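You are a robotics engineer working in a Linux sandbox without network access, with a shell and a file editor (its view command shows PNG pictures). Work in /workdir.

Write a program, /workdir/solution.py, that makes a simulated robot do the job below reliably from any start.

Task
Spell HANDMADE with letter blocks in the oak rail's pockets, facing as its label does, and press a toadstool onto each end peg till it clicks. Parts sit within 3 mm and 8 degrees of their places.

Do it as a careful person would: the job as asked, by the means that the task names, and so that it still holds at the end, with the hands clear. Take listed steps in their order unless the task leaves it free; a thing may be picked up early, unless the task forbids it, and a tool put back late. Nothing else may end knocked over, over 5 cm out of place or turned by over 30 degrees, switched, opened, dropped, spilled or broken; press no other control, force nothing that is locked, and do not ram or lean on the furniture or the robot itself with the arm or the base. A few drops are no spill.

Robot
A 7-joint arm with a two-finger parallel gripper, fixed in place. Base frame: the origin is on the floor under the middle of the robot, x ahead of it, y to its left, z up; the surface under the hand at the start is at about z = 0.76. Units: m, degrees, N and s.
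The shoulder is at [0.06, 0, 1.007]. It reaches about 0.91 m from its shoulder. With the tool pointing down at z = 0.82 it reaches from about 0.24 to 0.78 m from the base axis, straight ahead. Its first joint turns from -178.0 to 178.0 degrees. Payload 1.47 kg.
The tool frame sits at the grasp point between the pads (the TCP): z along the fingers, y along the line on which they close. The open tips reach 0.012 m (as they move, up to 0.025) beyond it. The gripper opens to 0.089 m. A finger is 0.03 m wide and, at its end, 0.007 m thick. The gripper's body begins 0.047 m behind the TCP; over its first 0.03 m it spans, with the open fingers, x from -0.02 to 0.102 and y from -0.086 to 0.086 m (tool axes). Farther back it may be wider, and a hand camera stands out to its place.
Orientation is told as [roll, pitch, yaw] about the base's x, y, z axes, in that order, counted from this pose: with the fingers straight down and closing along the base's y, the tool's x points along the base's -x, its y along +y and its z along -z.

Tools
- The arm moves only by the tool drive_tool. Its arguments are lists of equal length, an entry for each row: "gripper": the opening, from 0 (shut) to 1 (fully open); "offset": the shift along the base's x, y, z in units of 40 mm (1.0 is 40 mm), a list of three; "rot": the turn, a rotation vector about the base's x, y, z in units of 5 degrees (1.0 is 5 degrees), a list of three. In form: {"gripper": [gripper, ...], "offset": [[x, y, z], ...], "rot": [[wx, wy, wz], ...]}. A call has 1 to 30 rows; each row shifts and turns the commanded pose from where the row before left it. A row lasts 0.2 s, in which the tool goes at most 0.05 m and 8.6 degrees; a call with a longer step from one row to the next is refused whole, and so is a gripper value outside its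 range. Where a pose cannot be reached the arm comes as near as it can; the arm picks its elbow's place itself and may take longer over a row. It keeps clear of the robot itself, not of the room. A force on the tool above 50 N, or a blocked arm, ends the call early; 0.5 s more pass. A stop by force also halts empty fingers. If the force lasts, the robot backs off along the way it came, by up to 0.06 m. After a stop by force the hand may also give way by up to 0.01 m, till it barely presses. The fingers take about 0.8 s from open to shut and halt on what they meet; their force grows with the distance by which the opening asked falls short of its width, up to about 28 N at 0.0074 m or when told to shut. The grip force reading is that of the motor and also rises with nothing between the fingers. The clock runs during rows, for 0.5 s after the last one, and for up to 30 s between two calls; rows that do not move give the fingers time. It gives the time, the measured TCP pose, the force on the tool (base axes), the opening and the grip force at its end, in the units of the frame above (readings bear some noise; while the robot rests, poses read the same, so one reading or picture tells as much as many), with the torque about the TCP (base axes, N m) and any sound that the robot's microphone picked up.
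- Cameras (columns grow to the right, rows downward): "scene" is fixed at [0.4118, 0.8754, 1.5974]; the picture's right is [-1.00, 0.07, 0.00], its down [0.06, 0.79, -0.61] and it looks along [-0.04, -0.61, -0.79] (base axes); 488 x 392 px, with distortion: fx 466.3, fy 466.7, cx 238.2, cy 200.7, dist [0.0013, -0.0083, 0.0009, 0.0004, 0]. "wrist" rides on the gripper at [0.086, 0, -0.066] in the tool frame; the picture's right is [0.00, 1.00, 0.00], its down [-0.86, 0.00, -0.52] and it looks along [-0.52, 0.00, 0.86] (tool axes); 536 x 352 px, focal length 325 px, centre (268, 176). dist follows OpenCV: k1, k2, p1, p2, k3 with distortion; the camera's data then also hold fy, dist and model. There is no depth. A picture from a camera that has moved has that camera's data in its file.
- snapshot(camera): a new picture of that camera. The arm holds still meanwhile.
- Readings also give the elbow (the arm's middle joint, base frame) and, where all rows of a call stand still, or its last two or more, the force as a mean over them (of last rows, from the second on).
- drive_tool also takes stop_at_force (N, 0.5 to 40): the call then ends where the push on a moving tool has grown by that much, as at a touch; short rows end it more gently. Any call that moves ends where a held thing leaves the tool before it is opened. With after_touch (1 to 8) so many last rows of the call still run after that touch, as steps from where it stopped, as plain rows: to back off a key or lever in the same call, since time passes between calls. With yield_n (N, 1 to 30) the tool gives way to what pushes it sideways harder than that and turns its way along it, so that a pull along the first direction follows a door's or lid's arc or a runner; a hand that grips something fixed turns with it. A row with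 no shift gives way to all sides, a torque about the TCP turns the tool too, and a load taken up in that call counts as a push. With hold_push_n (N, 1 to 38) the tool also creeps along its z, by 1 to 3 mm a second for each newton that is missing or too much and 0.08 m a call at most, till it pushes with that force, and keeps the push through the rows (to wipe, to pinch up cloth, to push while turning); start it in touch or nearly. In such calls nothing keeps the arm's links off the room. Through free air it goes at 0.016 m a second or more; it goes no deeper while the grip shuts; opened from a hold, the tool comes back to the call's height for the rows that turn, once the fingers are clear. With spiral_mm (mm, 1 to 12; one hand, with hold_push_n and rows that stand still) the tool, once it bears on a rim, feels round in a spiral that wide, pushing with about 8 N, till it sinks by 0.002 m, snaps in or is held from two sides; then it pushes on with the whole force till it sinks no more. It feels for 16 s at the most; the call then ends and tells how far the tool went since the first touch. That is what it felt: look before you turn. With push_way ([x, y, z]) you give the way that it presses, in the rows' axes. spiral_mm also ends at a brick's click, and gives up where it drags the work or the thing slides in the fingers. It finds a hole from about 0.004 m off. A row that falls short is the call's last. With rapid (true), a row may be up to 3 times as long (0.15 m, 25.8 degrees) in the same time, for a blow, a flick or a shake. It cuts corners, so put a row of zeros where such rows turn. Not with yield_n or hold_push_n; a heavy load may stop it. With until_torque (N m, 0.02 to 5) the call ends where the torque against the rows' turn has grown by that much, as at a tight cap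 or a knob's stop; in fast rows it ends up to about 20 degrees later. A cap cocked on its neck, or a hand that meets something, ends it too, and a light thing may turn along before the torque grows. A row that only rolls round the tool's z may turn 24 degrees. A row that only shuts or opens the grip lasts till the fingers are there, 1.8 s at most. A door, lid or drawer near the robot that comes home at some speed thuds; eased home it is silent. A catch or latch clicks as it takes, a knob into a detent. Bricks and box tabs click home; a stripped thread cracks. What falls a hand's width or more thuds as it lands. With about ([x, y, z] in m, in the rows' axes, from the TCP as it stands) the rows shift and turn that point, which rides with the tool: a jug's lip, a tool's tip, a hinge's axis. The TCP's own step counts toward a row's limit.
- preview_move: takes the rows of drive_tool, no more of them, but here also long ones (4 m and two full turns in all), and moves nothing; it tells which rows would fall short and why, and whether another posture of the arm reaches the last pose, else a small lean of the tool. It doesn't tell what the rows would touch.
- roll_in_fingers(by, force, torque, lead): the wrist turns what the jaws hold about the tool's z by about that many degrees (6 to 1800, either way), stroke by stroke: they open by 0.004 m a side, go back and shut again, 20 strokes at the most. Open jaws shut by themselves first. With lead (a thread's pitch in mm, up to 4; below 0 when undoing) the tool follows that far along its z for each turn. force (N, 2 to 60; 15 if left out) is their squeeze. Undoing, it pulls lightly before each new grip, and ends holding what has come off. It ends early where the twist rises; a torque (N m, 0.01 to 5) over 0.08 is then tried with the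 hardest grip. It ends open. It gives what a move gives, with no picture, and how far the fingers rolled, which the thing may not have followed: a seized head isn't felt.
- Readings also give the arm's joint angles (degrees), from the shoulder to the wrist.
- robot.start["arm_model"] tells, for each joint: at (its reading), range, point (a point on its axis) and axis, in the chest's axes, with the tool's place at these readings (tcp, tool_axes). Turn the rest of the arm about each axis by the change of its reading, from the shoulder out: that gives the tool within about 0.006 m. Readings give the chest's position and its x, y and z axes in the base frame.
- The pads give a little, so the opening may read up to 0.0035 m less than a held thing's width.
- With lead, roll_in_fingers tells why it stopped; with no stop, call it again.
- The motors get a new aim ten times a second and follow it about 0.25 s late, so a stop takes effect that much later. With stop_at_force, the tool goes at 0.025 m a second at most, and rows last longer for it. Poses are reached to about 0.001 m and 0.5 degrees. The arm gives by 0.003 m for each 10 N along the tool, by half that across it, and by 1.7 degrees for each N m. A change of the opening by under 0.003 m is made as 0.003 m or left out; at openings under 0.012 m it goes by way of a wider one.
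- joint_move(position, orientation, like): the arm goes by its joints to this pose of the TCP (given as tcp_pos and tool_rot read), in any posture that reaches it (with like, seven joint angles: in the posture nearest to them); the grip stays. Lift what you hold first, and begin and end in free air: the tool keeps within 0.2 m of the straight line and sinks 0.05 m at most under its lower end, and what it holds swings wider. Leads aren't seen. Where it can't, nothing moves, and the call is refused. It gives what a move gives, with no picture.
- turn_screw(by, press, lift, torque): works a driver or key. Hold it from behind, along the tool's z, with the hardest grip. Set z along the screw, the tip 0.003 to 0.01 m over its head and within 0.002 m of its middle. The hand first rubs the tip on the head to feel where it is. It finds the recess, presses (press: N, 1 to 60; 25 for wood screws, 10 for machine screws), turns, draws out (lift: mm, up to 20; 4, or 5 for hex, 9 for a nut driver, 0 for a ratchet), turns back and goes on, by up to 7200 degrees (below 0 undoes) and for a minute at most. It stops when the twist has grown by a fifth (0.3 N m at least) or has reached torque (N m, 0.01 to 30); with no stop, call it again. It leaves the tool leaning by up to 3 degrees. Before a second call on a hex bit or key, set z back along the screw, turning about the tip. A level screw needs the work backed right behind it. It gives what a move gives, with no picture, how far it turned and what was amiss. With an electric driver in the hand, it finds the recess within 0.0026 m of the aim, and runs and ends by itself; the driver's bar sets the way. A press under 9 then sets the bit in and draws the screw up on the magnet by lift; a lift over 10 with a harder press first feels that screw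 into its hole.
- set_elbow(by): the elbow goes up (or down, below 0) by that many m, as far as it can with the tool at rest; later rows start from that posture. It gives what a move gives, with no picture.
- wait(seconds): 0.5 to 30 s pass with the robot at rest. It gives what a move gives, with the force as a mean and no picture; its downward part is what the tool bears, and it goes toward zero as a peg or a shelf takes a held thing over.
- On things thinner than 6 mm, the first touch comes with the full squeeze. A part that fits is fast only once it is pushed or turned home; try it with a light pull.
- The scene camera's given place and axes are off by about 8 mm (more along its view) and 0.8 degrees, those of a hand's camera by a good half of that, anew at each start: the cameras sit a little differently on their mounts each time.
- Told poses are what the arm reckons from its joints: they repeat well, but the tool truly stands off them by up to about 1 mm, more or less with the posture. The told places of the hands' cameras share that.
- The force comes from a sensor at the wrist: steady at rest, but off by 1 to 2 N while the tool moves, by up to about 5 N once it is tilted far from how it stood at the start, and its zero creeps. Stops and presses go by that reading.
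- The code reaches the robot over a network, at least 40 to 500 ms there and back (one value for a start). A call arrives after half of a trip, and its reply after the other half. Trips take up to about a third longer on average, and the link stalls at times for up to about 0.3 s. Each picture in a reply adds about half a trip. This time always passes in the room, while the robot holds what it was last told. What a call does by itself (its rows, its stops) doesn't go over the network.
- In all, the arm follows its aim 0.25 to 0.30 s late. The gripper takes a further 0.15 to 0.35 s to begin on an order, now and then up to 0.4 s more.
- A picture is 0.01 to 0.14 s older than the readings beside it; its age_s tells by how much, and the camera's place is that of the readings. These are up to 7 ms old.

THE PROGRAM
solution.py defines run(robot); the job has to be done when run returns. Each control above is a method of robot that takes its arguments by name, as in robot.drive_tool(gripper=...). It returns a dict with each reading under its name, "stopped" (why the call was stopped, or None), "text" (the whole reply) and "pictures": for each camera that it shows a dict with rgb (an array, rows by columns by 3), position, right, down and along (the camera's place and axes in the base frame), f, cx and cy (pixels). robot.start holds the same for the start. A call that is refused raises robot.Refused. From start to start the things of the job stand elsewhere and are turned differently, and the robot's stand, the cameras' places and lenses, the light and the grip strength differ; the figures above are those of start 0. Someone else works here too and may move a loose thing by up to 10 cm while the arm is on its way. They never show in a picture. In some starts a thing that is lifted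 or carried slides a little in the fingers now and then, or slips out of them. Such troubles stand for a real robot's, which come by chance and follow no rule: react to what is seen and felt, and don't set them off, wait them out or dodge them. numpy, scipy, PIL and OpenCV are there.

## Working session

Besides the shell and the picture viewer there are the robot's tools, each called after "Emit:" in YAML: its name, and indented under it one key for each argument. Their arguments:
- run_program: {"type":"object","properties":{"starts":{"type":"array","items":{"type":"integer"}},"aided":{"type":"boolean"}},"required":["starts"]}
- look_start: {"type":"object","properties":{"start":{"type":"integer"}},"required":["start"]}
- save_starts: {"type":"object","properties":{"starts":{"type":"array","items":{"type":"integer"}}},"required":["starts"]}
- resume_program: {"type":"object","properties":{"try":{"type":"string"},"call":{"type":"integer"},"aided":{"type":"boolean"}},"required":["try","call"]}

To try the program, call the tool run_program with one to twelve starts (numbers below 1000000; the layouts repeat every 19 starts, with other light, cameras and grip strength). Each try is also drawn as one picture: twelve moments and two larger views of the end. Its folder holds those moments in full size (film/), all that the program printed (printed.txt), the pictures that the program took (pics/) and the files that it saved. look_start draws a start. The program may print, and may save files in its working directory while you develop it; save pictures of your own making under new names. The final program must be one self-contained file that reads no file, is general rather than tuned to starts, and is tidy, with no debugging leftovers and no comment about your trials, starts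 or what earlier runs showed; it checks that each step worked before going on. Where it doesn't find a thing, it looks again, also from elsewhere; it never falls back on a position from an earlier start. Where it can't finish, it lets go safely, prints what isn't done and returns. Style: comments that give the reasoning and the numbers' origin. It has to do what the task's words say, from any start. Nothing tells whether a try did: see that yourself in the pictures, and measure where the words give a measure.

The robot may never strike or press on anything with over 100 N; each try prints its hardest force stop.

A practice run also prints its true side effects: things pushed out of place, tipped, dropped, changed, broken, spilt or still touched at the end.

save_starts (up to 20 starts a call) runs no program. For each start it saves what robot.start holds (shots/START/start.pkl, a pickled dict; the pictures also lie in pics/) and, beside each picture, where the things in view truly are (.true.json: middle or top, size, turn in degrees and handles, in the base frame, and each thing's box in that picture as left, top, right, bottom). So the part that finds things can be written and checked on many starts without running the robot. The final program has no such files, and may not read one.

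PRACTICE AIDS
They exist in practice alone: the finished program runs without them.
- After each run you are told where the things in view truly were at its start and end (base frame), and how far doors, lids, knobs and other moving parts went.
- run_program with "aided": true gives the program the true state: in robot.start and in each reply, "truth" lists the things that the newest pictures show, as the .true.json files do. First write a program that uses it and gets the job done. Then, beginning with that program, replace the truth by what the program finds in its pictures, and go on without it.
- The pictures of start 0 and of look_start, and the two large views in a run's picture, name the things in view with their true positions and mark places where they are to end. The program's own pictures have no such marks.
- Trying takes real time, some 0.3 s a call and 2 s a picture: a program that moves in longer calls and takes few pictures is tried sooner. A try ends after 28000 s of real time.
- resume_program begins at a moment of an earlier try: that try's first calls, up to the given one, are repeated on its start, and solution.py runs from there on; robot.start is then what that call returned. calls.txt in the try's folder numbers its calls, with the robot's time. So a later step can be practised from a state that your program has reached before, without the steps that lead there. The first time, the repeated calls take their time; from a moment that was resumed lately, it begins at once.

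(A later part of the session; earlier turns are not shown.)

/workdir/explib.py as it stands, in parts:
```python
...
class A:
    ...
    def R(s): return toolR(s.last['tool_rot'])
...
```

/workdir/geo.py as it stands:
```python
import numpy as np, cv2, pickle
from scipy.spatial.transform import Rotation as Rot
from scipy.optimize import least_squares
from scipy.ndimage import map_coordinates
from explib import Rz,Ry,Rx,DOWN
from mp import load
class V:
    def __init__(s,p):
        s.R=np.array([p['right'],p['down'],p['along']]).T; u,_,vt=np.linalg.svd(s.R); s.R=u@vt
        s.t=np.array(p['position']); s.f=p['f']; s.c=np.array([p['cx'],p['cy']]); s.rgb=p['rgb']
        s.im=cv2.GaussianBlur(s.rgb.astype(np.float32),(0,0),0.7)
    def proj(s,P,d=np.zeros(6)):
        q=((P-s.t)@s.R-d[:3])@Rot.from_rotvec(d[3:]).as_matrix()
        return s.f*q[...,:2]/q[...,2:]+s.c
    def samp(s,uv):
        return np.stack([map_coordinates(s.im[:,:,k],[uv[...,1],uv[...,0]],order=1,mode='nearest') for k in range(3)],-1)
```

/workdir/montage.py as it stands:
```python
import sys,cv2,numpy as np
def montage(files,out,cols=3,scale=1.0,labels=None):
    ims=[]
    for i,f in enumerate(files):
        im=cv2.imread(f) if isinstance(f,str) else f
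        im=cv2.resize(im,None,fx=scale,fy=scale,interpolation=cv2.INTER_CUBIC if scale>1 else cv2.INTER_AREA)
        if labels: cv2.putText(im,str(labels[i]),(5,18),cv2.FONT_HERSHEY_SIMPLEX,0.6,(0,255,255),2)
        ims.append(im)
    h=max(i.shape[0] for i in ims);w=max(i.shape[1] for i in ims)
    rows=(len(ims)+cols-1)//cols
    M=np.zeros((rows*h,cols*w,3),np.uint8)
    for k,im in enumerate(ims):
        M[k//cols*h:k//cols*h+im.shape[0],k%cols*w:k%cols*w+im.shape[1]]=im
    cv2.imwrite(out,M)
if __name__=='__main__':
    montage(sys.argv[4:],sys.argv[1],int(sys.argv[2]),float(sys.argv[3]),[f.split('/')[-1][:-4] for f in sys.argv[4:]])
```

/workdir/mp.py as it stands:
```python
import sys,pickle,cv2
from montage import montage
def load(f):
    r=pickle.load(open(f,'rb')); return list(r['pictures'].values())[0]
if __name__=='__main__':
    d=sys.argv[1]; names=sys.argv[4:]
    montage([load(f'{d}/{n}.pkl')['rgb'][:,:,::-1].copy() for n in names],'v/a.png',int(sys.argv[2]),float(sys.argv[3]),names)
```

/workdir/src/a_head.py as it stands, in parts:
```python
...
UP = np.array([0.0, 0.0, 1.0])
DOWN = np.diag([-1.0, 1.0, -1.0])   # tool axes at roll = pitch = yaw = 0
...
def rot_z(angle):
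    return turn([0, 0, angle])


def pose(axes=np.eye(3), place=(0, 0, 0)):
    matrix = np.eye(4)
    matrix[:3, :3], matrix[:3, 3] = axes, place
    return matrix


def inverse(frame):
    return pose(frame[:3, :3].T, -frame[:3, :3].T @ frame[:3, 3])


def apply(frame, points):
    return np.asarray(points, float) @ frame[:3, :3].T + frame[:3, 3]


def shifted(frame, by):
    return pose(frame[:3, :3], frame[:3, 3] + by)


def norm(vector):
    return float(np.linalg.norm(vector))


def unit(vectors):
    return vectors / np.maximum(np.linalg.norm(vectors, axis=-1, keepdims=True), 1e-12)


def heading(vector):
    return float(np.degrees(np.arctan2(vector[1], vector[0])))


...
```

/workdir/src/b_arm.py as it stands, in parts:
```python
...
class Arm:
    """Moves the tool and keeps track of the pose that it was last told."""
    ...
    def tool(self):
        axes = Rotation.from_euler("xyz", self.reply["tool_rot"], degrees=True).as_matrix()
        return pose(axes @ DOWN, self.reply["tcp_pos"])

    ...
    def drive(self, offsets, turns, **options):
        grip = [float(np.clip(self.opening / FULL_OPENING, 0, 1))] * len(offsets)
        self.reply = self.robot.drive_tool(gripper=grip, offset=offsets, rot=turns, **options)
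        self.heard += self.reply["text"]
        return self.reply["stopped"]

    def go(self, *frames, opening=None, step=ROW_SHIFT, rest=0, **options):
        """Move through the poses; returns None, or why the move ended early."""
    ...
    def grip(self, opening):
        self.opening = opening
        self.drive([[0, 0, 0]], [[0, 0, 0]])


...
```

Emit:
run_program:
  starts: [0,34]
  aided: true

```text
start 0: the program ran to its end; ended at 35 s after 28 calls; force stops 0; side effects: none; picture: runs/004_start0/film.png
truly, at the start (base frame, m): oak sign rail middle [0.551, 0.368, 0.785], turned -47.0 degrees; red letter block middle [0.736, 0.315, 0.785], turned -21.0 degrees; blue letter block middle [0.255, 0.438, 0.785], turned -85.0 degrees; green letter block middle [0.425, 0.37, 0.785], turned 87.0 degrees; orange letter block middle [0.62, 0.19, 0.785], turned 12.0 degrees; purple letter block middle [0.353, 0.416, 0.785], turned 47.0 degrees; blue letter block middle [0.644, 0.134, 0.785], turned -9.0 degrees; orange letter block middle [0.466, 0.276, 0.785], turned -148.0 degrees; pink letter block middle [0.67, 0.372, 0.785], turned 8.0 degrees; wooden toadstool middle [0.248, 0.615, 0.783], turned -46.0 degrees; wooden toadstool middle [0.767, 0.122, 0.783], turned 44.0 degrees; black letter block middle [0.254, 0.523, 0.785], turned -39.0 degrees; teal letter block middle [0.403, 0.297, 0.785], turned -65.0 degrees; bag of carded blue buttons middle [0.445, 0.693, 0.765], turned -50.0 degrees; bag of carded green buttons middle [0.535, 0.585, 0.765], turned -31.0 degrees
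truly, at the end (base frame, m): oak sign rail middle [0.551, 0.368, 0.785], turned -47.0 degrees; red letter block middle [0.736, 0.315, 0.785], turned -21.0 degrees; blue letter block middle [0.255, 0.438, 0.785], turned -85.0 degrees; green letter block middle [0.425, 0.37, 0.785], turned 87.0 degrees; orange letter block middle [0.62, 0.19, 0.785], turned 12.0 degrees; purple letter block middle [0.353, 0.416, 0.785], turned 47.0 degrees; blue letter block middle [0.644, 0.134, 0.785], turned -9.0 degrees; pink letter block middle [0.67, 0.372, 0.785], turned 8.0 degrees; wooden toadstool middle [0.248, 0.615, 0.783], turned -46.0 degrees; wooden toadstool middle [0.767, 0.122, 0.783], turned 44.0 degrees; bag of carded green buttons middle [0.535, 0.585, 0.765], turned -31.0 degrees; teal letter block middle [0.403, 0.297, 0.785], turned -65.0 degrees; cream gift card middle [0.633, 0.478, 0.76], turned -31.0 degrees; black letter block middle [0.254, 0.523, 0.785], turned -39.0 degrees; bag of carded blue buttons middle [0.445, 0.693, 0.765], turned -50.0 degrees; marker pen middle [0.689, 0.605, 0.769], turned 35.0 degrees
ar [ 6.100e-01  4.921e+01  8.900e-01  2.000e-01 -2.000e-02 -9.621e+01] slack 0.095 [57.4, 31.9, -10.8, 86.2, 6.8, 62.4, -88.0] None
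label c0 13.1 err [-0.4 -0.3 -0.3] [ 0.21 -0.19 -0.07] polar [  0.52  40.86   0.93  -5.4   -6.95 -37.86] slack 0.205 [50.1, 7.0, -7.5, 117.5, -6.2, 48.6, -136.4] None
c1 c0 15.5 err [-0.1 -0.8 -0.3] [ 0.07 -0.07  0.1 ] polar [ 6.400e-01  2.539e+01  8.900e-01  1.900e-01  6.000e-02 -7.239e+01] slack 0.069 [36.9, 38.3, -16.6, 76.8, 11.4, 66.5, -114.0] None
c2 c0 18.9 err [ 0.2  0.3 -0.1] [0.15 0.14 0.02] polar [   0.67   25.      0.94    1.92   -5.9  -162.  ] slack 0.059 [44.3, 40.0, -30.9, 71.4, 23.5, 68.6, -30.2] None
s3 c8 22.4 err [-0.1 -0.3  0.1] [0.01 0.02 0.05] polar [   0.64    9.39    1.05   -1.47  -11.69 -236.64] slack 0.069 [47.7, 32.8, -55.3, 75.4, 28.2, 73.3, 41.5] None
s4 c0 24.8 err [-0.5  0.5 -0.5] [-0.07 -0.07  0.1 ] polar [   0.58   32.8     1.05   -3.15   -0.57 -259.8 ] slack 0.072 [73.1, 29.1, -54.6, 77.2, 20.4, 84.0, 67.3] None
s5 c0 27.2 err [-0.1  0.2 -0.6] [-0.07 -0.07  0.1 ] polar [   0.59   57.5     1.05   -3.1     0.8  -284.5 ] slack 0.058 [93.2, 32.6, -52.2, 71.1, 21.9, 87.8, 91.8] None
c3 c0 29.4 err [ 0.2 -0.1 -0.1] [-0.14  0.15 -0.1 ] polar [ 6.1000e-01  4.8820e+01  8.9000e-01 -2.0000e-01  2.0000e-02 -2.7582e+02] slack 0.096 [82.9, 41.1, -47.4, 84.4, 31.2, 68.5, 78.1] None
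wait 30.7 err [ 0.3 -0.3 -0.3] [-0.14  0.15 -0.1 ] polar [ 6.1000e-01  4.8820e+01  8.9000e-01 -2.0000e-01  2.0000e-02 -2.7582e+02] slack 0.096 [82.9, 41.1, -47.4, 84.5, 31.1, 68.4, 78.1] None
wait 31.8 err [ 0.3 -0.3 -0.3] [-0.14  0.15 -0.1 ] polar [ 6.1000e-01  4.8820e+01  8.9000e-01 -2.0000e-01  2.0000e-02 -2.7582e+02] slack 0.096 [82.9, 41.1, -47.4, 84.5, 31.1, 68.4, 78.1] None
fix 32.6 err [ 0.3 -0.3 -0.3] [-0.14  0.15 -0.1 ] polar [ 6.1000e-01  4.8820e+01  8.9000e-01 -2.0000e-01  2.0000e-02 -2.7582e+02] slack 0.096 [82.9, 41.1, -47.4, 84.5, 31.1, 68.4, 78.1] None
fix 33.5 err [-0.7  0.6  0. ] [ 0.34 -0.36  0.3 ] polar [ 6.1000e-01  4.8820e+01  8.9000e-01 -2.0000e-01  2.0000e-02 -2.7582e+02] slack 0.096 [83.5, 40.5, -47.5, 85.5, 31.1, 67.2, 77.7] None
fix 34.4 err [ 0.3 -0.4 -0.4] [-0.14  0.15 -0.2 ] polar [ 6.1000e-01  4.8820e+01  8.9000e-01 -2.0000e-01  2.0000e-02 -2.7582e+02] slack 0.096 [82.9, 41.1, -47.3, 84.5, 31.1, 68.4, 78.1] None
fix 35.2 err [-0.5  0.6  0.6] [-0.14  0.15 -0.1 ] polar [ 6.1000e-01  4.8820e+01  8.9000e-01 -2.0000e-01  2.0000e-02 -2.7582e+02] slack 0.096 [83.0, 41.0, -47.3, 84.4, 31.0, 68.5, 78.3] None

start 34: the program ran to its end; ended at 40 s after 28 calls; force stops 0; side effects: none; picture: runs/004_start34/film.png
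truly, at the start (base frame, m): oak sign rail middle [0.432, 0.532, 0.785], turned -45.0 degrees; red letter block middle [0.185, 0.588, 0.785], turned -148.0 degrees; blue letter block middle [0.421, 0.431, 0.785], turned 73.0 degrees; green letter block middle [0.452, 0.35, 0.785], turned -176.0 degrees; orange letter block middle [0.652, 0.412, 0.785], turned -119.0 degrees; purple letter block middle [0.113, 0.656, 0.785], turned 126.0 degrees; blue letter block middle [0.254, 0.566, 0.785], turned 142.0 degrees; orange letter block middle [0.517, 0.554, 0.785], turned -133.0 degrees; pink letter block middle [0.469, 0.264, 0.785], turned -138.0 degrees; wooden toadstool middle [0.232, 0.782, 0.783], turned -72.0 degrees; wooden toadstool middle [0.647, 0.323, 0.783], turned -67.0 degrees; teal letter block middle [0.332, 0.438, 0.785], turned -65.0 degrees; cream gift card middle [0.562, 0.619, 0.76], turned -31.0 degrees; blue gift card middle [0.679, 0.53, 0.76], turned -54.0 degrees
truly, at the end (base frame, m): oak sign rail middle [0.432, 0.532, 0.785], turned -45.0 degrees; red letter block middle [0.185, 0.588, 0.785], turned -148.0 degrees; blue letter block middle [0.421, 0.431, 0.785], turned 73.0 degrees; green letter block middle [0.452, 0.35, 0.785], turned -176.0 degrees; orange letter block middle [0.652, 0.412, 0.785], turned -119.0 degrees; purple letter block middle [0.113, 0.656, 0.785], turned 126.0 degrees; blue letter block middle [0.254, 0.566, 0.785], turned 142.0 degrees; orange letter block middle [0.517, 0.554, 0.785], turned -133.0 degrees; pink letter block middle [0.469, 0.264, 0.785], turned -138.0 degrees; wooden toadstool middle [0.232, 0.782, 0.783], turned -72.0 degrees; wooden toadstool middle [0.647, 0.323, 0.783], turned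 -67.0 degrees; bag of carded green buttons middle [0.465, 0.726, 0.765], turned -31.0 degrees; black letter block middle [0.184, 0.665, 0.785], turned -39.0 degrees; teal letter block middle [0.332, 0.438, 0.785], turned -65.0 degrees; bag of carded blue buttons middle [0.375, 0.834, 0.765], turned -50.0 degrees; cream gift card middle [0.562, 0.619, 0.76], turned -31.0 degrees
2] [-0.07  0.07  0.  ] polar [ 6.8000e-01  6.5990e+01  8.9000e-01  1.9000e-01 -7.0000e-02 -1.1099e+02] slack 0.026 [64.1, 50.0, 3.5, 55.3, -2.6, 74.7, -68.0] None
label c0 14.5 err [-0.8  0.  -0.7] [0.1  0.01 0.12] polar [  0.57  61.19   0.93  -7.31  -4.9  -56.19] slack 0.147 [57.4, 18.1, 7.2, 102.1, -11.7, 55.9, -114.7] None
c1 c0 17.2 err [-0.3 -0.3  0.1] [ 0.07  0.07 -0.  ] polar [  0.64  43.68   0.89   0.2    0.   -88.68] slack 0.070 [46.0, 37.2, -3.5, 77.1, 2.6, 65.8, -92.8] None
c2 c0 21.1 err [ 0.1 -0.  -0.7] [0.21 0.21 0.23] polar [   0.66   42.68    0.94    0.25   -6.19 -177.68] slack 0.063 [55.7, 36.7, -19.4, 73.8, 13.5, 65.4, -9.7] None
s3 c0 24.8 err [-0.6  0.1 -0.8] [-0.   -0.14 -0.09] polar [   0.63   27.09    1.05   -3.04   -0.98 -252.09] slack 0.030 [48.6, 37.0, -36.1, 58.2, 17.9, 88.8, 63.7] None
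s4 c0 28.4 err [ 0.8  0.4 -1.4] [-0.   -0.14  0.01] polar [   0.6    52.26    1.05   -3.17    0.4  -277.26] slack 0.046 [75.8, 31.3, -34.6, 66.3, 13.9, 87.1, 89.6] None
s5 c8 31.1 err [ 0.6  0.  -1.3] [ 0.06 -0.04  0.25] polar [   0.64   73.18    1.03   -1.71   -8.42 -298.41] slack 0.059 [95.4, 29.7, -31.4, 72.4, 14.5, 73.3, 110.5] None
c3 c0 33.4 err [ 1.1 -0.1 -1.7] [0.14 0.28 0.1 ] polar [ 6.8000e-01  6.5660e+01  8.9000e-01 -1.9000e-01  7.0000e-02 -2.9066e+02] slack 0.027 [78.6, 52.1, -25.7, 55.7, 20.7, 76.1, 101.8] None
wait 35.1 err [ 1.  -0.2 -1.8] [0.07 0.21 0.1 ] polar [ 6.8000e-01  6.5660e+01  8.9000e-01 -1.9000e-01  7.0000e-02 -2.9066e+02] slack 0.027 [78.6, 52.0, -25.7, 55.8, 20.7, 76.1, 101.8] None
wait 36.3 err [ 1.  -0.2 -1.8] [0.07 0.21 0.1 ] polar [ 6.8000e-01  6.5660e+01  8.9000e-01 -1.9000e-01  7.0000e-02 -2.9066e+02] slack 0.027 [78.7, 52.0, -25.7, 55.8, 20.7, 76.1, 101.8] None
fix 37.3 err [ 0.1 -0.4  0.2] [ 0.07 -0.35  0.1 ] polar [ 6.8000e-01  6.5660e+01  8.9000e-01 -1.9000e-01  7.0000e-02 -2.9066e+02] slack 0.027 [79.2, 51.6, -26.0, 56.4, 20.3, 75.7, 102.1] None
fix 38.3 err [ 0.3  0.7 -0.2] [ 0.07  0.21 -0.4 ] polar [ 6.8000e-01  6.5660e+01  8.9000e-01 -1.9000e-01  7.0000e-02 -2.9066e+02] slack 0.027 [78.6, 52.2, -25.7, 55.3, 20.7, 76.5, 102.5] None
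fix 39.3 err [-0.1 -0.3  0.3] [0.14 0.28 0.1 ] polar [ 6.8000e-01  6.5660e+01  8.9000e-01 -1.9000e-01  7.0000e-02 -2.9066e+02] slack 0.027 [78.7, 51.8, -25.7, 55.8, 20.6, 76.3, 101.9] None
fix 40.3 err [-0.1 -0.3  0.1] [-0.42 -0.28  0.1 ] polar [ 6.8000e-01  6.5660e+01  8.9000e-01 -1.9000e-01  7.0000e-02 -2.9066e+02] slack 0.027 [78.9, 52.3, -25.9, 55.0, 20.1, 76.8, 102.3] None
```

```bash
cd /workdir && cat > t2.py <<'E'
import pickle,sys,numpy as np,cv2
exec(open('src/a_head.py').read())
from geo import V
from scipy.optimize import least_squares
def model(g):
    pitch,pw,pd,L,Wd=g
    P=[];N=[];K=[]
    def rect(cx,w,d,kind,step):
        for sx,sy,l,o in((1,0,d,w),(-1,0,d,w),(0,1,w,d),(0,-1,w,d)):
            n={0:{(1,0):4,(-1,0):4}.get((sx,sy),6),1:{(1,0):10,(-1,0):10}.get((sx,sy),60)}[kind]
            for t in np.linspace(-.4,.4,n) if kind==0 else np.linspace(-.47,.47,n):
                P.append([cx+sx*o/2+abs(sy)*t*l,sy*o/2+abs(sx)*t*l,0]);N.append([sx,sy,0]);K.append(kind)
    for i in range(8): rect((i-3.5)*pitch,pw,pd,0,0)
    rect(0,L,Wd,1,0)
    return np.array(P),np.array(N,float),np.array(K)
for run in sys.argv[1:]:
    pics,truth,log=pickle.load(open(run+'/survey.pkl','rb'))
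    rail=[t for t in truth if 'rail' in t['name']][0]
    vs=[V(l[1]) for l in log]; nv=len(vs)
    x=np.r_[np.array(rail['centre'][:2]),0.796,np.radians(rail['yaw']),np.zeros(6),0.044,0.0354,0.0232,np.zeros(6*nv)]
    def W(x):
        P,N,K=model([*x[10:13],0.46,0.07]); R=rot_z(np.degrees(x[3])); return P@R.T+x[:3],N@R.T,K
    for it,reach in enumerate([9,8,6,4,3,2,2,2]):
        P,N,K=W(x); obs=[]
        for i,v in enumerate(vs):
            d=x[4:10]+x[13+6*i:19+6*i]
            uv=v.proj(P,d); t=unit(v.proj(P+1e-3*np.cross(N,UP),d)-uv); n=np.c_[t[:,1],-t[:,0]]
            n*=np.sign(((v.proj(P+1e-3*N,d)-uv)*n).sum(1))[:,None]
            ok=(uv[:,0]>6)&(uv[:,0]<530)&(uv[:,1]>6)&(uv[:,1]<346)&(((P-v.t)@v.R)[:,2]>0.05)
            ok&=~((uv[:,1]>222)&(abs(uv[:,0]-268)>85))
            s=np.arange(-reach-1,reach+1.01,0.5)
            pr=v.samp(uv[:,None]+s[None,:,None]*n[:,None])
            g=pr[:,2:]-pr[:,:-2]; m=np.where(K[:,None]==0,g.sum(2)/1.7,np.linalg.norm(g,axis=2))
            k=np.argmax(m[:,1:-1],1)+1; r=np.arange(len(k)); a,b,c=m[r,k-1],m[r,k],m[r,k+1]
            off=s[1:-1][k]+0.5*np.clip(0.5*(a-c)/np.minimum(a-2*b+c,-1e-6),-1,1)
            ok&=(b>8)&(b>=a)&(b>=c)
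            obs.append((ok,uv+off[:,None]*n,n))
        def res(x):
            P,N,K=W(x); out=[]
            for i,(v,(ok,q,n)) in enumerate(zip(vs,obs)):
                r=((v.proj(P[ok],x[4:10]+x[13+6*i:19+6*i])-q[ok])*n[ok]).sum(1)
                c=max(0.3,reach/5); out.append(np.sign(r)*np.sqrt(np.log1p((r/c)**2))*c/0.4)
            return np.concatenate(out+[x[4:7]/0.004,x[7:10]/0.008,(x[13:].reshape(-1,6)/([0.0004]*3+[0.001]*3)).ravel()])
        x=least_squares(res,x,x_scale=1e-3,max_nfev=6).x
    np.set_printoptions(suppress=True,precision=2,linewidth=200)
    print(run,'rail',x[:3]*1000,np.degrees(x[3]),'cam',x[4:7]*1000,np.degrees(x[7:10]),'geo',x[10:13]*1000)
    P,N,K=W(x)
    for i,(v,(ok,q,n)) in enumerate(zip(vs,obs)):
        r=((v.proj(P,x[4:10]+x[13+6*i:19+6*i])-q)*n).sum(1)
        print(log[i][0],ok.sum(),'mad %.2f'%np.median(abs(r[ok])),'bias %.2f %.2f'%(np.median(r[ok&(K==0)]),np.median(r[ok&(K==1)])),x[13+6*i:16+6*i]*1000,np.degrees(x[16+6*i:19+6*i]))
    pickle.dump(x,open(run+'/cal.pkl','wb'))
E
time python3 t2.py runs/004_start0 runs/004_start34; python3 -c "
import pickle
from montage import *
p,t,l=pickle.load(open('runs/004_start34/survey.pkl','rb'))
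montage([x[1]['rgb'][:,:,::-1].copy() for x in l],'v/a.png',4,0.9,[x[0] for x in l])"
```

```text
runs/004_start0 rail [550.18 368.12 798.4 ] -46.68707711168722 cam [6.   2.18 0.14] [-0.01  0.13  0.03] geo [44.02 35.1  22.87]
s0 54 mad 0.13 bias 0.02 -0.03 [0.06 0.15 0.05] [-0.03  0.02 -0.02]
s1 220 mad 0.16 bias 0.04 0.04 [ 0.09  0.03 -0.06] [0.01 0.01 0.  ]
s2 195 mad 0.22 bias 0.20 0.04 [-0.08 -0.11 -0.21] [ 0.01  0.   -0.02]
c0 155 mad 0.21 bias 0.07 -0.05 [ 0.06 -0.19  0.28] [ 0.02 -0.01  0.01]
label 220 mad 0.13 bias -0.02 0.04 [-0.14 -0.13 -0.11] [ 0.02 -0.    0.02]
c1 104 mad 0.28 bias -0.05 -0.01 [ 0.04  0.1  -0.  ] [ 0.01  0.04 -0.07]
c2 164 mad 0.19 bias -0.09 -0.08 [ 0.12 -0.01  0.1 ] [ 0.02 -0.    0.01]
s3 178 mad 0.21 bias 0.13 -0.17 [-0.   -0.08 -0.  ] [-0.01  0.    0.01]
s4 212 mad 0.18 bias 0.03 0.07 [ 0.06  0.1  -0.07] [-0.02 -0.01  0.02]
s5 51 mad 0.29 bias 0.01 -0.12 [-0.15  0.08  0.17] [-0.01 -0.02  0.01]
c3 98 mad 0.20 bias -0.06 0.04 [ 0.    0.07 -0.14] [-0.   -0.03  0.03]
runs/004_start34 rail [431.16 532.8  798.78] -44.84169503102928 cam [ 0.93 -1.64 -5.45] [-0.31  0.62 -0.03] geo [44.05 35.56 23.53]
s0 53 mad 0.16 bias 0.01 0.27 [-0.13  0.18 -0.27] [-0.01 -0.01  0.  ]
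s1 231 mad 0.15 bias -0.01 0.08 [-0.    0.14  0.09] [ 0.02 -0.    0.03]
s2 191 mad 0.20 bias 0.02 0.03 [-0.23 -0.26 -0.15] [ 0.04 -0.01 -0.02]
c0 165 mad 0.22 bias 0.12 -0.14 [ 0.19 -0.18  0.33] [ 0.01  0.02 -0.  ]
label 229 mad 0.13 bias -0.05 0.12 [-0.03 -0.49  0.32] [-0.02  0.03 -0.  ]
c1 102 mad 0.17 bias 0.07 -0.07 [0.19 0.06 0.17] [ 0.04  0.03 -0.01]
c2 184 mad 0.28 bias -0.10 0.07 [ 0.19 -0.12  0.26] [ 0.01 -0.01  0.01]
s3 190 mad 0.14 bias 0.02 0.05 [ 0.08 -0.03 -0.33] [-0.03 -0.    0.01]
s4 229 mad 0.20 bias 0.01 0.07 [ 0.02  0.29 -0.2 ] [-0.05 -0.01  0.01]
s5 52 mad 0.21 bias 0.06 0.13 [ 0.03  0.27 -0.11] [-0.02 -0.01 -0.01]
c3 116 mad 0.24 bias -0.04 0.03 [-0.31  0.13 -0.17] [ 0.01 -0.01 -0.  ]
real	0m9.827s
user	0m17.449s
sys	0m0.207s
```

View /workdir/v/a.png

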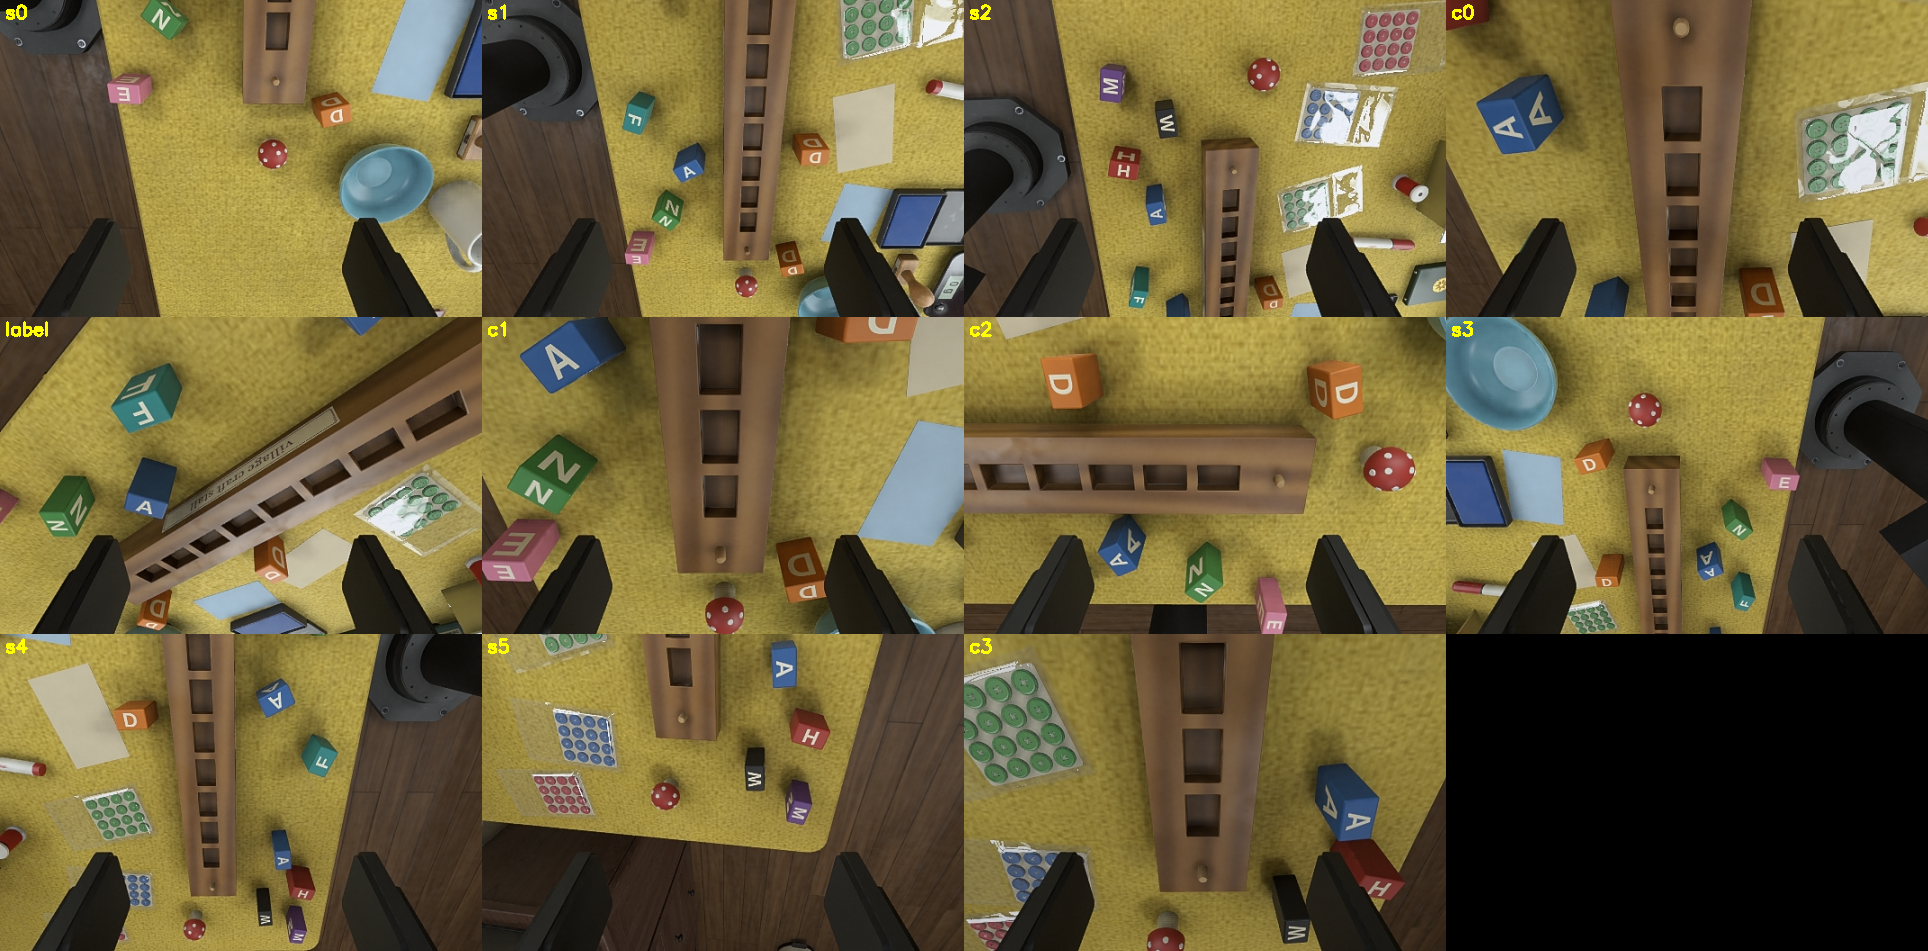

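```bash
cd /workdir && sed -i 's/s.im=cv2.GaussianBlur(s.rgb.astype(np.float32),(0,0),0.7)/s.im=cv2.GaussianBlur((255*(s.rgb\/255.)**2.2).astype(np.float32),(0,0),0.7)/' geo.py && sed -i 's/ok&=(b>8)/ok\&=(b>3)/' t2.py && python3 t2.py runs/004_start0 runs/004_start34 | grep -E 'rail|c0|s4' && cat > t3.py <<'E'
import pickle,sys,numpy as np,cv2
exec(open('src/a_head.py').read())
from geo import V,load
def plane(v,d,o,ex,ey,xr,yr,res):
    X,Y=np.meshgrid(np.arange(*xr,res),np.arange(yr[1],yr[0],-res))
    uv=v.proj(o+X[...,None]*ex+Y[...,None]*ey,d).astype(np.float32)
    return cv2.remap(v.rgb,uv[...,0],uv[...,1],cv2.INTER_CUBIC)[:,:,::-1].copy()
def grid(im,xr,yr,res,step=0.005):
    for x in np.arange(np.ceil(xr[0]/step)*step,xr[1],step):
        u=int(round((x-xr[0])/res)); im[::4,min(u,im.shape[1]-1)]=(255,255,0) if abs(x/0.01-round(x/0.01))<.01 else (255,0,0)
        if abs(x/0.01-round(x/0.01))<.01: cv2.putText(im,'%d'%round(x*1000),(u,10),0,0.35,(255,255,255))
    for y in np.arange(np.ceil(yr[0]/step)*step,yr[1],step):
        u=int(round((yr[1]-y)/res)); im[min(u,im.shape[0]-1),::4]=(255,255,0) if abs(y/0.01-round(y/0.01))<.01 else (255,0,0)
        if abs(y/0.01-round(y/0.01))<.01: cv2.putText(im,'%d'%round(y*1000),(0,u),0,0.35,(255,255,255))
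    return im
if __name__=='__main__':
    from montage import montage
    ims=[]
    run='runs/004_start34';x=pickle.load(open(run+'/cal.pkl','rb'));p,t,log=pickle.load(open(run+'/survey.pkl','rb'))
    R=rot_z(np.degrees(x[3]));o=np.r_[x[:2],x[2]]
    def add(i,o,ex,ey,xr,yr,res=0.00014):
        ims.append(grid(plane(V(log[i][1]),x[4:10]+x[13+6*i:19+6*i],o,ex,ey,xr,yr,res),xr,yr,res))
    for i,s in((3,-1),(5,1),(6,1),(10,-1)):
        add(i,o+UP*0.0125,R[:,0],R[:,1],(s*.205-.025,s*.205+.025),(-.025,.025))
    for i,s in((3,-1),(5,1),(6,1),(10,-1)):
        add(i,o,R[:,0],R[:,1],(s*.205-.025,s*.205+.025),(-.025,.025))
    add(5,o+R[:,0]*(0.154+.018),R[:,1],UP,(-.025,.025),(-.035,.015))
    add(10,o-R[:,0]*(0.154+.018),R[:,1],UP,(-.025,.025),(-.035,.015))
    add(4,o-R[:,1]*.035,R[:,0],UP,(-.11,-.06),(-.045,.005))
    add(4,o-R[:,1]*.035,R[:,0],UP,(.06,.11),(-.045,.005))
    x=pickle.load(open('runs/004_start0/cal.pkl','rb'))
    for n,c in(('t2',[0.248,0.615,0.76]),('t1',[0.248,0.615,0.76])):
        v=V(load(f'runs/003_start0/{n}.pkl')); c=np.array(c); h=unit((c-v.t)*[1,1,0]); print(np.degrees(np.arctan2(v.t[2]-0.79,norm((c-v.t)[:2]))))
        ims.append(grid(plane(v,x[4:10],c,np.cross(h,UP),UP,(-.025,.025),(-.015,.065),0.00022),(-.025,.025),(-.015,.065),0.00022))
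    montage(ims,'v/a.png',5,1)
E
python3 t3.py
```

```text
runs/004_start0 rail [550.57 368.35 798.76] -46.80244666416171 cam [ 5.34  2.69 -0.36] [0.06 0.17 0.19] geo [44.04 35.6  23.43]
c0 71 mad 0.33 bias -0.03 0.14 [-2.49 -0.3   0.12] [ 0.02 -0.19  0.03]
s4 223 mad 0.18 bias 0.02 0.06 [ 0.01  0.15 -0.05] [-0.02 -0.02  0.02]
runs/004_start34 rail [431.71 533.17 794.82] -45.0188364944697 cam [ 0.18 -3.58 -2.07] [-0.31  0.66  0.17] geo [44.06 35.7  23.7 ]
c0 64 mad 0.32 bias 0.14 0.02 [-2.64 -0.22  0.17] [ 0.01 -0.17 -0.04]
s4 234 mad 0.24 bias 0.03 0.04 [-0.15  0.4  -0.03] [-0.05 -0.04  0.02]
29.31106901693882
60.795883536581066
```

View /workdir/v/a.png

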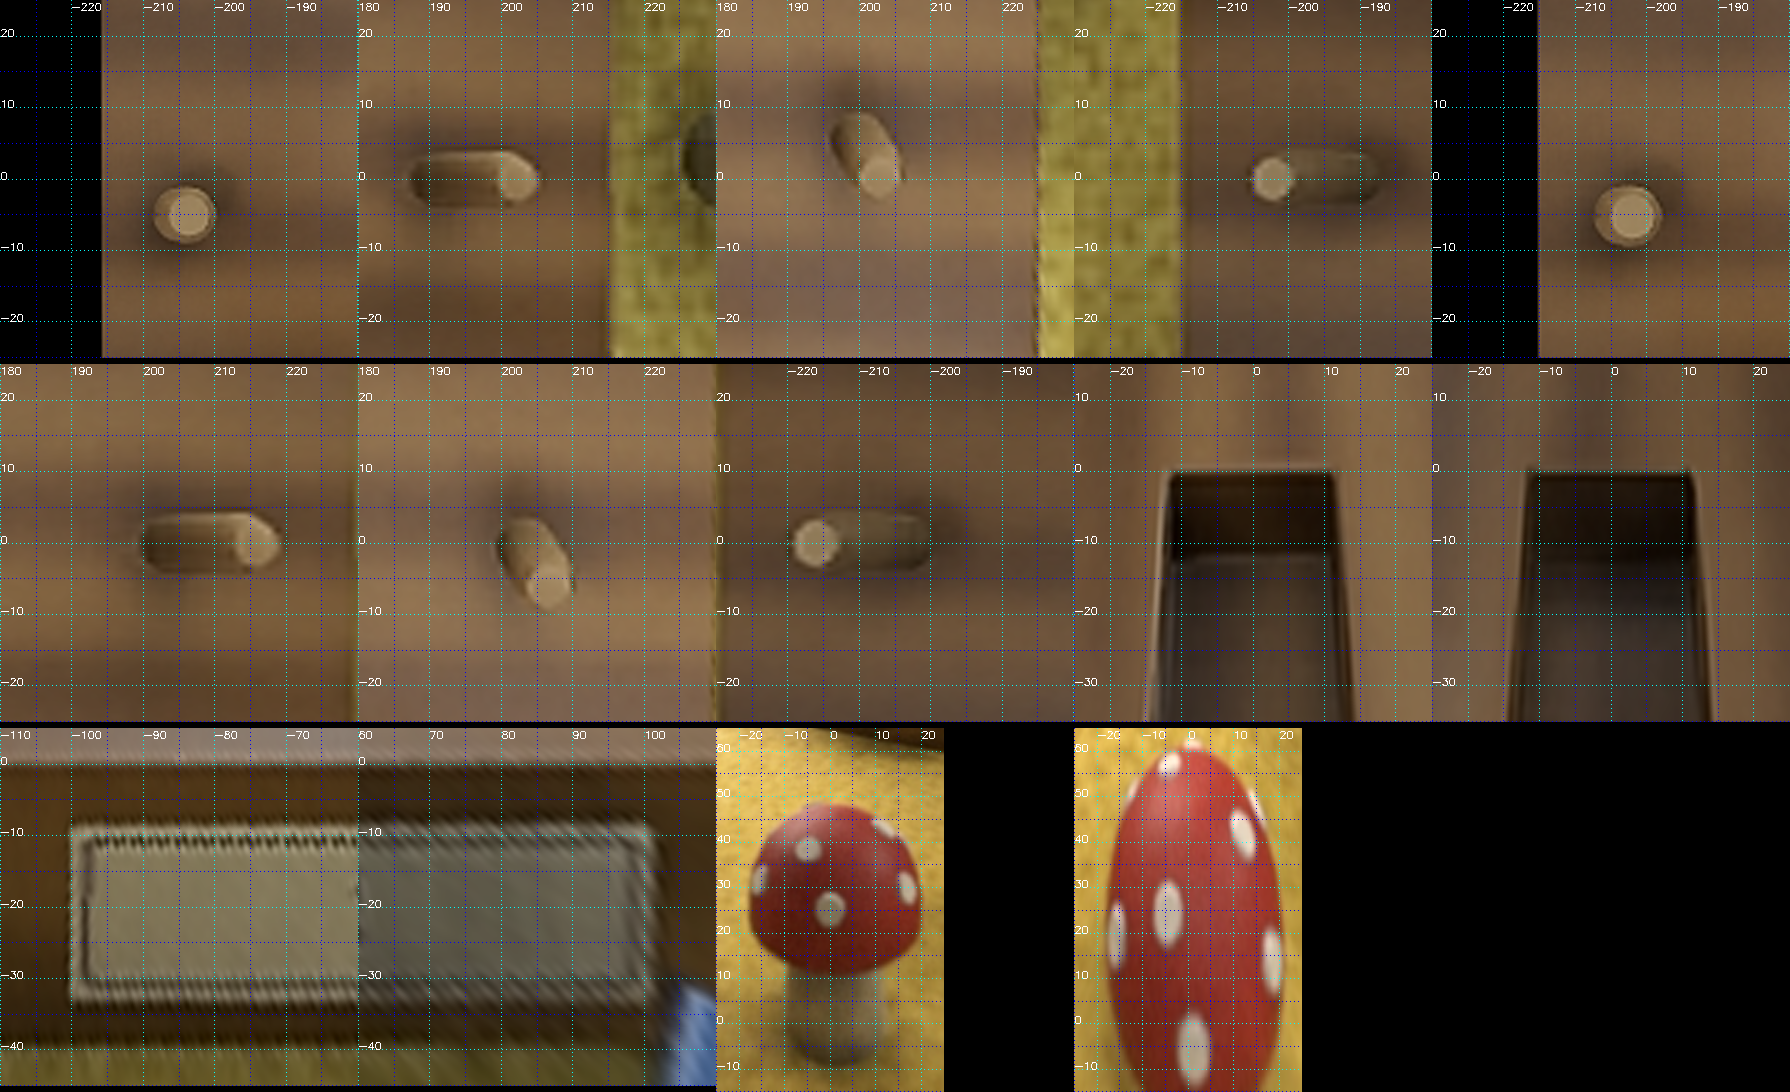

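```bash
cd /workdir && cat > exp2.py <<'E'
import pickle,time
def run(robot):
    arm=Arm(robot); out=open('log.txt','w'); log=[]
    T=robot.start['truth']
    F=pose(rot_z(-46.69),[0.55018,0.36812,0.76])
    def show(tag):
        r=arm.reply; p=apply(inverse(F),arm.tool[:3,3])*1000
        extra=[l for l in r['text'].split('\n') if not l.startswith(('time','tcp','tool_rot','wrist_f','torque','gripper_','joint','elbow','chest'))]
        print(tag,r['time'],np.round(p,1),r['tool_rot'],'F',r['wrist_force'],r['torque'],'w',r['gripper_width'],r['gripper_force'],extra,file=out)
    def snap(tag,name):
        r=robot.snapshot(camera='wrist'); log.append((tag,r['pictures']['wrist'],r['truth'],arm.tool))
        for t in r['truth']:
            if name in t['name']: print('   ',tag,t['name'],np.round(apply(inverse(F),t['centre'])*1000,1),t['yaw'],t['tilt'],file=out)
    def P(p,z,yaw): return pose(rot_z(yaw)@DOWN,[p[0],p[1],z])
    # toadstool
    tp=[0.2485,0.615]
    arm.go(P(tp,0.88,-46.7),opening=0.06); snap('t0','toad')
    arm.go(P(tp,0.797,-46.7)); arm.grip(0); show('grip'); snap('t1','toad')
    peg=apply(F,[-0.203,0,0])
    arm.go(P(tp,0.87,-46.7),P(peg,0.87,-46.7),P(peg,0.856,-46.7),rest=1); show('above'); snap('t2','toad')
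    arm.go(P(peg,0.83,-46.7),stop_at_force=5,step=0.004); show('touch'); snap('t3','toad')
    for f in (8,14,20,28):
        arm.drive([[0,0,0]]*6,[[0,0,0]]*6,hold_push_n=f); show('push%d'%f); snap('p%d'%f,'toad')
    arm.aim=arm.tool
    arm.grip(0.06); arm.go(P(peg,0.90,-46.7)); snap('t4','toad'); snap('t4','rail')
    # blocks with offsets
    for name,k,off in (('green l',2,(0.0,0.0)),('purple',4,(0.002,0.0015)),('teal',5,(0,-0.002))):
        b=[t for t in T if name in t['name']][0]
        y=min([b['yaw']+a for a in (0,180,-180,-360)],key=lambda v:abs(v+65))
        arm.go(P(arm.aim[:3,3],0.90,heading(-arm.aim[:3,0])),P(b['centre'],0.88,y),opening=0.04)
        arm.go(P(b['centre'],0.808,y)); arm.grip(0); show('grip'); snap('g',name)
        q=apply(F,[(k-3.5)*0.044+off[0],off[1],0])
        arm.go(P(b['centre'],0.88,y),P(q,0.88,-46.7),P(q,0.852,-46.7),rest=1); show('above'); snap('a',name)
        arm.go(P(q,0.83,-46.7),stop_at_force=3,step=0.004); show('touch'); snap('b',name)
        arm.drive([[0,0,0]]*2,[[0,0,0]]*2,hold_push_n=8,spiral_mm=4); show('spiral'); snap('c',name)
        arm.aim=arm.tool
        arm.grip(0.04); arm.go(shifted(arm.aim,UP*0.06)); snap('d',name); snap('d','rail')
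    # is the rail loose
    q=apply(F,[0.1,-0.06,0]);q2=apply(F,[0.1,-0.03,0])
    arm.go(P(q,0.9,-46.7),P(q,0.80,-46.7),opening=0)
    arm.go(P(q2,0.80,-46.7),stop_at_force=20,step=0.004); show('side'); arm.go(P(q,0.80,-46.7),P(q,0.9,-46.7)); snap('e','rail')
    pickle.dump(log,open('log.pkl','wb'))
E
cat src/a_head.py src/b_arm.py exp2.py > solution.py
```

```text
(no output)
```

Emit:
run_program:
  starts: [0]
  aided: true

```text
start 0: the program ran to its end; ended at 111 s after 67 calls; force stops 0; side effects: sign block9 tipped; sign block9 was pushed out of place; picture: runs/005_start0/film.png
truly, at the start (base frame, m): oak sign rail middle [0.551, 0.368, 0.785], turned -47.0 degrees; red letter block middle [0.736, 0.315, 0.785], turned -21.0 degrees; blue letter block middle [0.255, 0.438, 0.785], turned -85.0 degrees; green letter block middle [0.425, 0.37, 0.785], turned 87.0 degrees; orange letter block middle [0.62, 0.19, 0.785], turned 12.0 degrees; purple letter block middle [0.353, 0.416, 0.785], turned 47.0 degrees; blue letter block middle [0.644, 0.134, 0.785], turned -9.0 degrees; orange letter block middle [0.466, 0.276, 0.785], turned -148.0 degrees; pink letter block middle [0.67, 0.372, 0.785], turned 8.0 degrees; wooden toadstool middle [0.248, 0.615, 0.783], turned -46.0 degrees; wooden toadstool middle [0.767, 0.122, 0.783], turned 44.0 degrees; black letter block middle [0.254, 0.523, 0.785], turned -39.0 degrees; teal letter block middle [0.403, 0.297, 0.785], turned -65.0 degrees; bag of carded blue buttons middle [0.445, 0.693, 0.765], turned -50.0 degrees; bag of carded green buttons middle [0.535, 0.585, 0.765], turned -31.0 degrees
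truly, at the end (base frame, m): oak sign rail middle [0.57, 0.372, 0.785], turned -43.0 degrees; red letter block middle [0.736, 0.315, 0.785], turned -21.0 degrees; blue letter block middle [0.255, 0.438, 0.785], turned -85.0 degrees; green letter block middle [0.522, 0.417, 0.813], turned 136.0 degrees; orange letter block middle [0.62, 0.19, 0.785], turned 12.0 degrees; purple letter block middle [0.607, 0.379, 0.811], turned 87.0 degrees; blue letter block middle [0.644, 0.134, 0.785], turned -9.0 degrees; orange letter block middle [0.466, 0.276, 0.785], turned -148.0 degrees; pink letter block middle [0.67, 0.372, 0.785], turned 8.0 degrees; wooden toadstool middle [0.423, 0.512, 0.824], turned -43.0 degrees; wooden toadstool middle [0.767, 0.122, 0.783], turned 44.0 degrees; teal letter block middle [0.623, 0.321, 0.814], turned -44.0 degrees; blue gift card middle [0.749, 0.389, 0.76], turned -54.0 degrees; cream gift card middle [0.633, 0.478, 0.76], turned -31.0 degrees; weighing bowl middle [0.852, 0.258, 0.783], turned -45.0 degrees; bag of carded green buttons middle [0.535, 0.585, 0.765], turned -31.0 degrees
```

```bash
cd /workdir && d=$(ls -d runs/*_start0 | tail -1); cut -c1-400 $d/log.txt; python3 -c "
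import pickle
from montage import *
l=pickle.load(open('$d/log.pkl','rb'))
l=[l[i] for i in (1,2,3,7,8,10,11,12,13,17,18,19)]
montage([x[1]['rgb'][:,:,::-1].copy() for x in l],'v/a.png',4,0.9,[x[0] for x in l])"
```

```text
    t0 wooden toadstool [-386.9  -50.5   23. ] -46.0 0
    t0 wooden toadstool [327.8 -11.1  23. ] 44.0 0
grip 5.3 [-386.4  -50.7   36.8] [-0.2, 0.0, -46.5] F [0.0, 0.0, 0.1] [0.01, 0.0, 0.0] w 0.0376 28.0 ['mean force: [0.0, -0.05, 0.1]']
    t1 wooden toadstool [-386.9  -50.5   24. ] -46.0 0
    t1 wooden toadstool [327.8 -11.1  23. ] 44.0 0
above 7.9 [-2.027e+02  2.000e-01  9.610e+01] [-0.2, 0.0, -46.5] F [0.0, 0.1, 0.0] [-0.01, 0.01, 0.0] w 0.0376 27.7 []
    t2 wooden toadstool [-2.031e+02  2.000e-01  8.300e+01] -46.0 0
    t2 wooden toadstool [327.8 -11.1  23. ] 44.0 0
touch 10.2 [-203.1    0.4   78.4] [-0.2, 0.0, -46.5] F [0.1, -0.3, 1.3] [0.01, 0.03, 0.0] w 0.0376 27.9 ["stopped in row 7: the force on the tool changed by as much as was asked; the commanded pose now lies on the row's line, as far along as the tool got"]
    t3 wooden toadstool [-203.8    0.8   65. ] -46.0 1
    t3 wooden toadstool [327.8 -11.1  23. ] 44.0 0
push8 12.3 [-202.7    0.7   78.1] [0.0, 0.2, -46.5] F [-0.2, -1.3, 8.3] [-0.01, 0.1, 0.01] w 0.0376 28.4 ['mean force: [-0.25, -1.22, 6.43]']
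    p8 wooden toadstool [-203.1    1.6   65. ] -46.0 1
    p8 wooden toadstool [327.8 -11.1  23. ] 44.0 0
push14 14.3 [-202.7    0.9   77.8] [0.1, 0.1, -46.5] F [-1.9, -3.9, 14.2] [-0.09, 0.15, 0.01] w 0.0376 28.4 ['mean force: [-1.59, -3.31, 12.73]']
    p14 wooden toadstool [-203.1    1.6   65. ] -46.0 1
    p14 wooden toadstool [327.8 -11.1  23. ] 44.0 0
push20 16.4 [-202.6    1.2   75.5] [0.3, 0.1, -46.5] F [-4.2, -6.9, 19.3] [-0.1, 0.12, 0.02] w 0.0376 27.7 ['mean force: [-3.66, -6.21, 17.73]', 'heard: snap']
    p20 wooden toadstool [-203.1    1.6   64. ] -46.0 1
    p20 wooden toadstool [327.8 -11.1  23. ] 44.0 0
push28 18.4 [-203.5    1.4   65. ] [0.3, 0.1, -46.5] F [-6.3, -8.5, 25.5] [-0.28, 0.16, -0.02] w 0.0372 27.5 ['mean force: [-5.35, -7.67, 20.92]']
    p28 wooden toadstool [-203.1    1.6   63. ] -46.0 1
    p28 wooden toadstool [327.8 -11.1  23. ] 44.0 0
    t4 wooden toadstool [-202.4    0.9   64. ] -46.0 0
    t4 wooden toadstool [327.8 -11.1  23. ] 44.0 0
    t4 oak sign rail [ 0.6  0.5 25. ] -47.0 0
grip 28.5 [-86.9 -90.9  30.2] [-0.5, -0.3, -93.1] F [-0.1, 0.0, 0.1] [0.03, 0.01, 0.01] w 0.022 28.1 ['mean force: [0.01, -0.04, 0.14]']
    g green letter block [-87.9 -90.5  25. ] 87.0 0
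above 31.5 [-65.5  -1.   73.6] [-0.3, 0.2, -47.1] F [0.0, 0.1, -0.4] [-0.03, -0.01, 0.0] w 0.022 28.3 []
    a green letter block [-67.2  -1.5  69. ] 133.0 0
touch 32.9 [-65.8  -0.9  70.2] [-0.3, 0.2, -47.1] F [0.2, -0.1, -0.1] [0.01, 0.03, 0.0] w 0.022 27.7 ["stopped in row 3: the force on the tool changed by as much as was asked; the commanded pose now lies on the row's line, as far along as the tool got"]
    b green letter block [-66.5  -0.8  65. ] 133.0 0
spiral 41.1 [-55.    1.1  65.6] [0.3, -0.2, -47.6] F [4.0, 3.8, 4.7] [0.12, 0.06, 0.1] w 0.022 27.8 ['mean force: [-0.42, -0.93, 7.11]', 'the tool went since the first touch: [0.0075, -0.0065, 0.0]']
    c green letter block [-56.    1.7  60. ] 132.0 0
    d green letter block [-54.6   3.1  55. ] 133.0 8
    d oak sign rail [ 9.1  0.8 25. ] -47.0 0
grip 49.9 [-169.3 -115.1   42.6] [-0.6, 0.0, -133.4] F [0.0, -0.2, 0.2] [0.01, 0.0, -0.01] w 0.022 28.3 ['mean force: [0.04, -0.17, 0.29]']
    g purple letter block [-169.4 -109.9   25. ] 47.0 0
above 53.7 [24.5 -2.3 86.2] [-0.4, 0.1, -47.1] F [-0.1, -0.1, -0.2] [0.02, -0.01, -0.01] w 0.022 28.4 []
    a purple letter block [19.8 -2.5 69. ] 133.0 0
touch 55.2 [24.4 -2.1 82.7] [-0.4, 0.1, -47.1] F [-0.1, -0.1, 0.4] [0.0, -0.01, 0.0] w 0.022 27.6 ["stopped in row 3: the force on the tool changed by as much as was asked; the commanded pose now lies on the row's line, as far along as the tool got"]
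    b purple letter block [19.1 -1.8 65. ] 133.0 0
spiral 72.6 [25.3 -2.5 82.7] [0.0, 0.0, -47.5] F [0.0, 0.8, 8.4] [0.03, 0.11, 0.01] w 0.022 28.3 ['mean force: [0.05, -0.43, 7.72]', 'the tool went since the first touch: [0.0, -0.001, 0.0]']
    c purple letter block [19.8 -2.5 65. ] 133.0 0
    d purple letter block [19.8 -2.5 65. ] 133.0 0
    d oak sign rail [ 9.1  0.8 25. ] -47.0 0
grip 80.3 [ -48.6 -158.1   41.8] [-0.6, 0.0, -64.2] F [0.2, -0.1, 0.4] [0.03, 0.01, 0.01] w 0.022 28.1 ['mean force: [0.13, -0.16, 0.2]']
    g teal letter block [ -49.9 -158.    25. ] -64.0 1
above 83.0 [66.4 -3.7 85. ] [-0.5, 0.0, -46.0] F [0.0, -0.3, -0.1] [0.04, 0.0, 0.01] w 0.022 27.8 []
    a teal letter block [65.2 -3.9 68. ] -46.0 1
touch 84.4 [66.5 -3.7 82. ] [-0.5, 0.0, -46.0] F [0.1, -0.1, 0.2] [-0.02, 0.01, 0.0] w 0.022 28.3 ["stopped in row 3: the force on the tool changed by as much as was asked; the commanded pose now lies on the row's line, as far along as the tool got"]
    b teal letter block [65.2 -3.9 65. ] -46.0 1
spiral 101.8 [66.8 -3.8 81.8] [-0.1, 0.1, -46.7] F [0.7, 1.6, 7.9] [0.11, -0.01, 0.01] w 0.022 27.7 ['mean force: [0.05, -0.44, 7.67]', 'the tool went since the first touch: [-0.0002, -0.0006, 0.0]']
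    c teal letter block [65.2 -3.9 65. ] -47.0 0
    d teal letter block [65.2 -3.9 65. ] -47.0 0
    d oak sign rail [ 9.1  0.8 25. ] -47.0 0
side 109.2 [102.7 -35.1  34. ] [0.0, 0.0, -46.2] F [-2.6, -4.6, 2.4] [0.29, -0.19, -0.03] w 0.0 22.4 []
    e oak sign rail [10.8 17.1 25. ] -43.0 0
```

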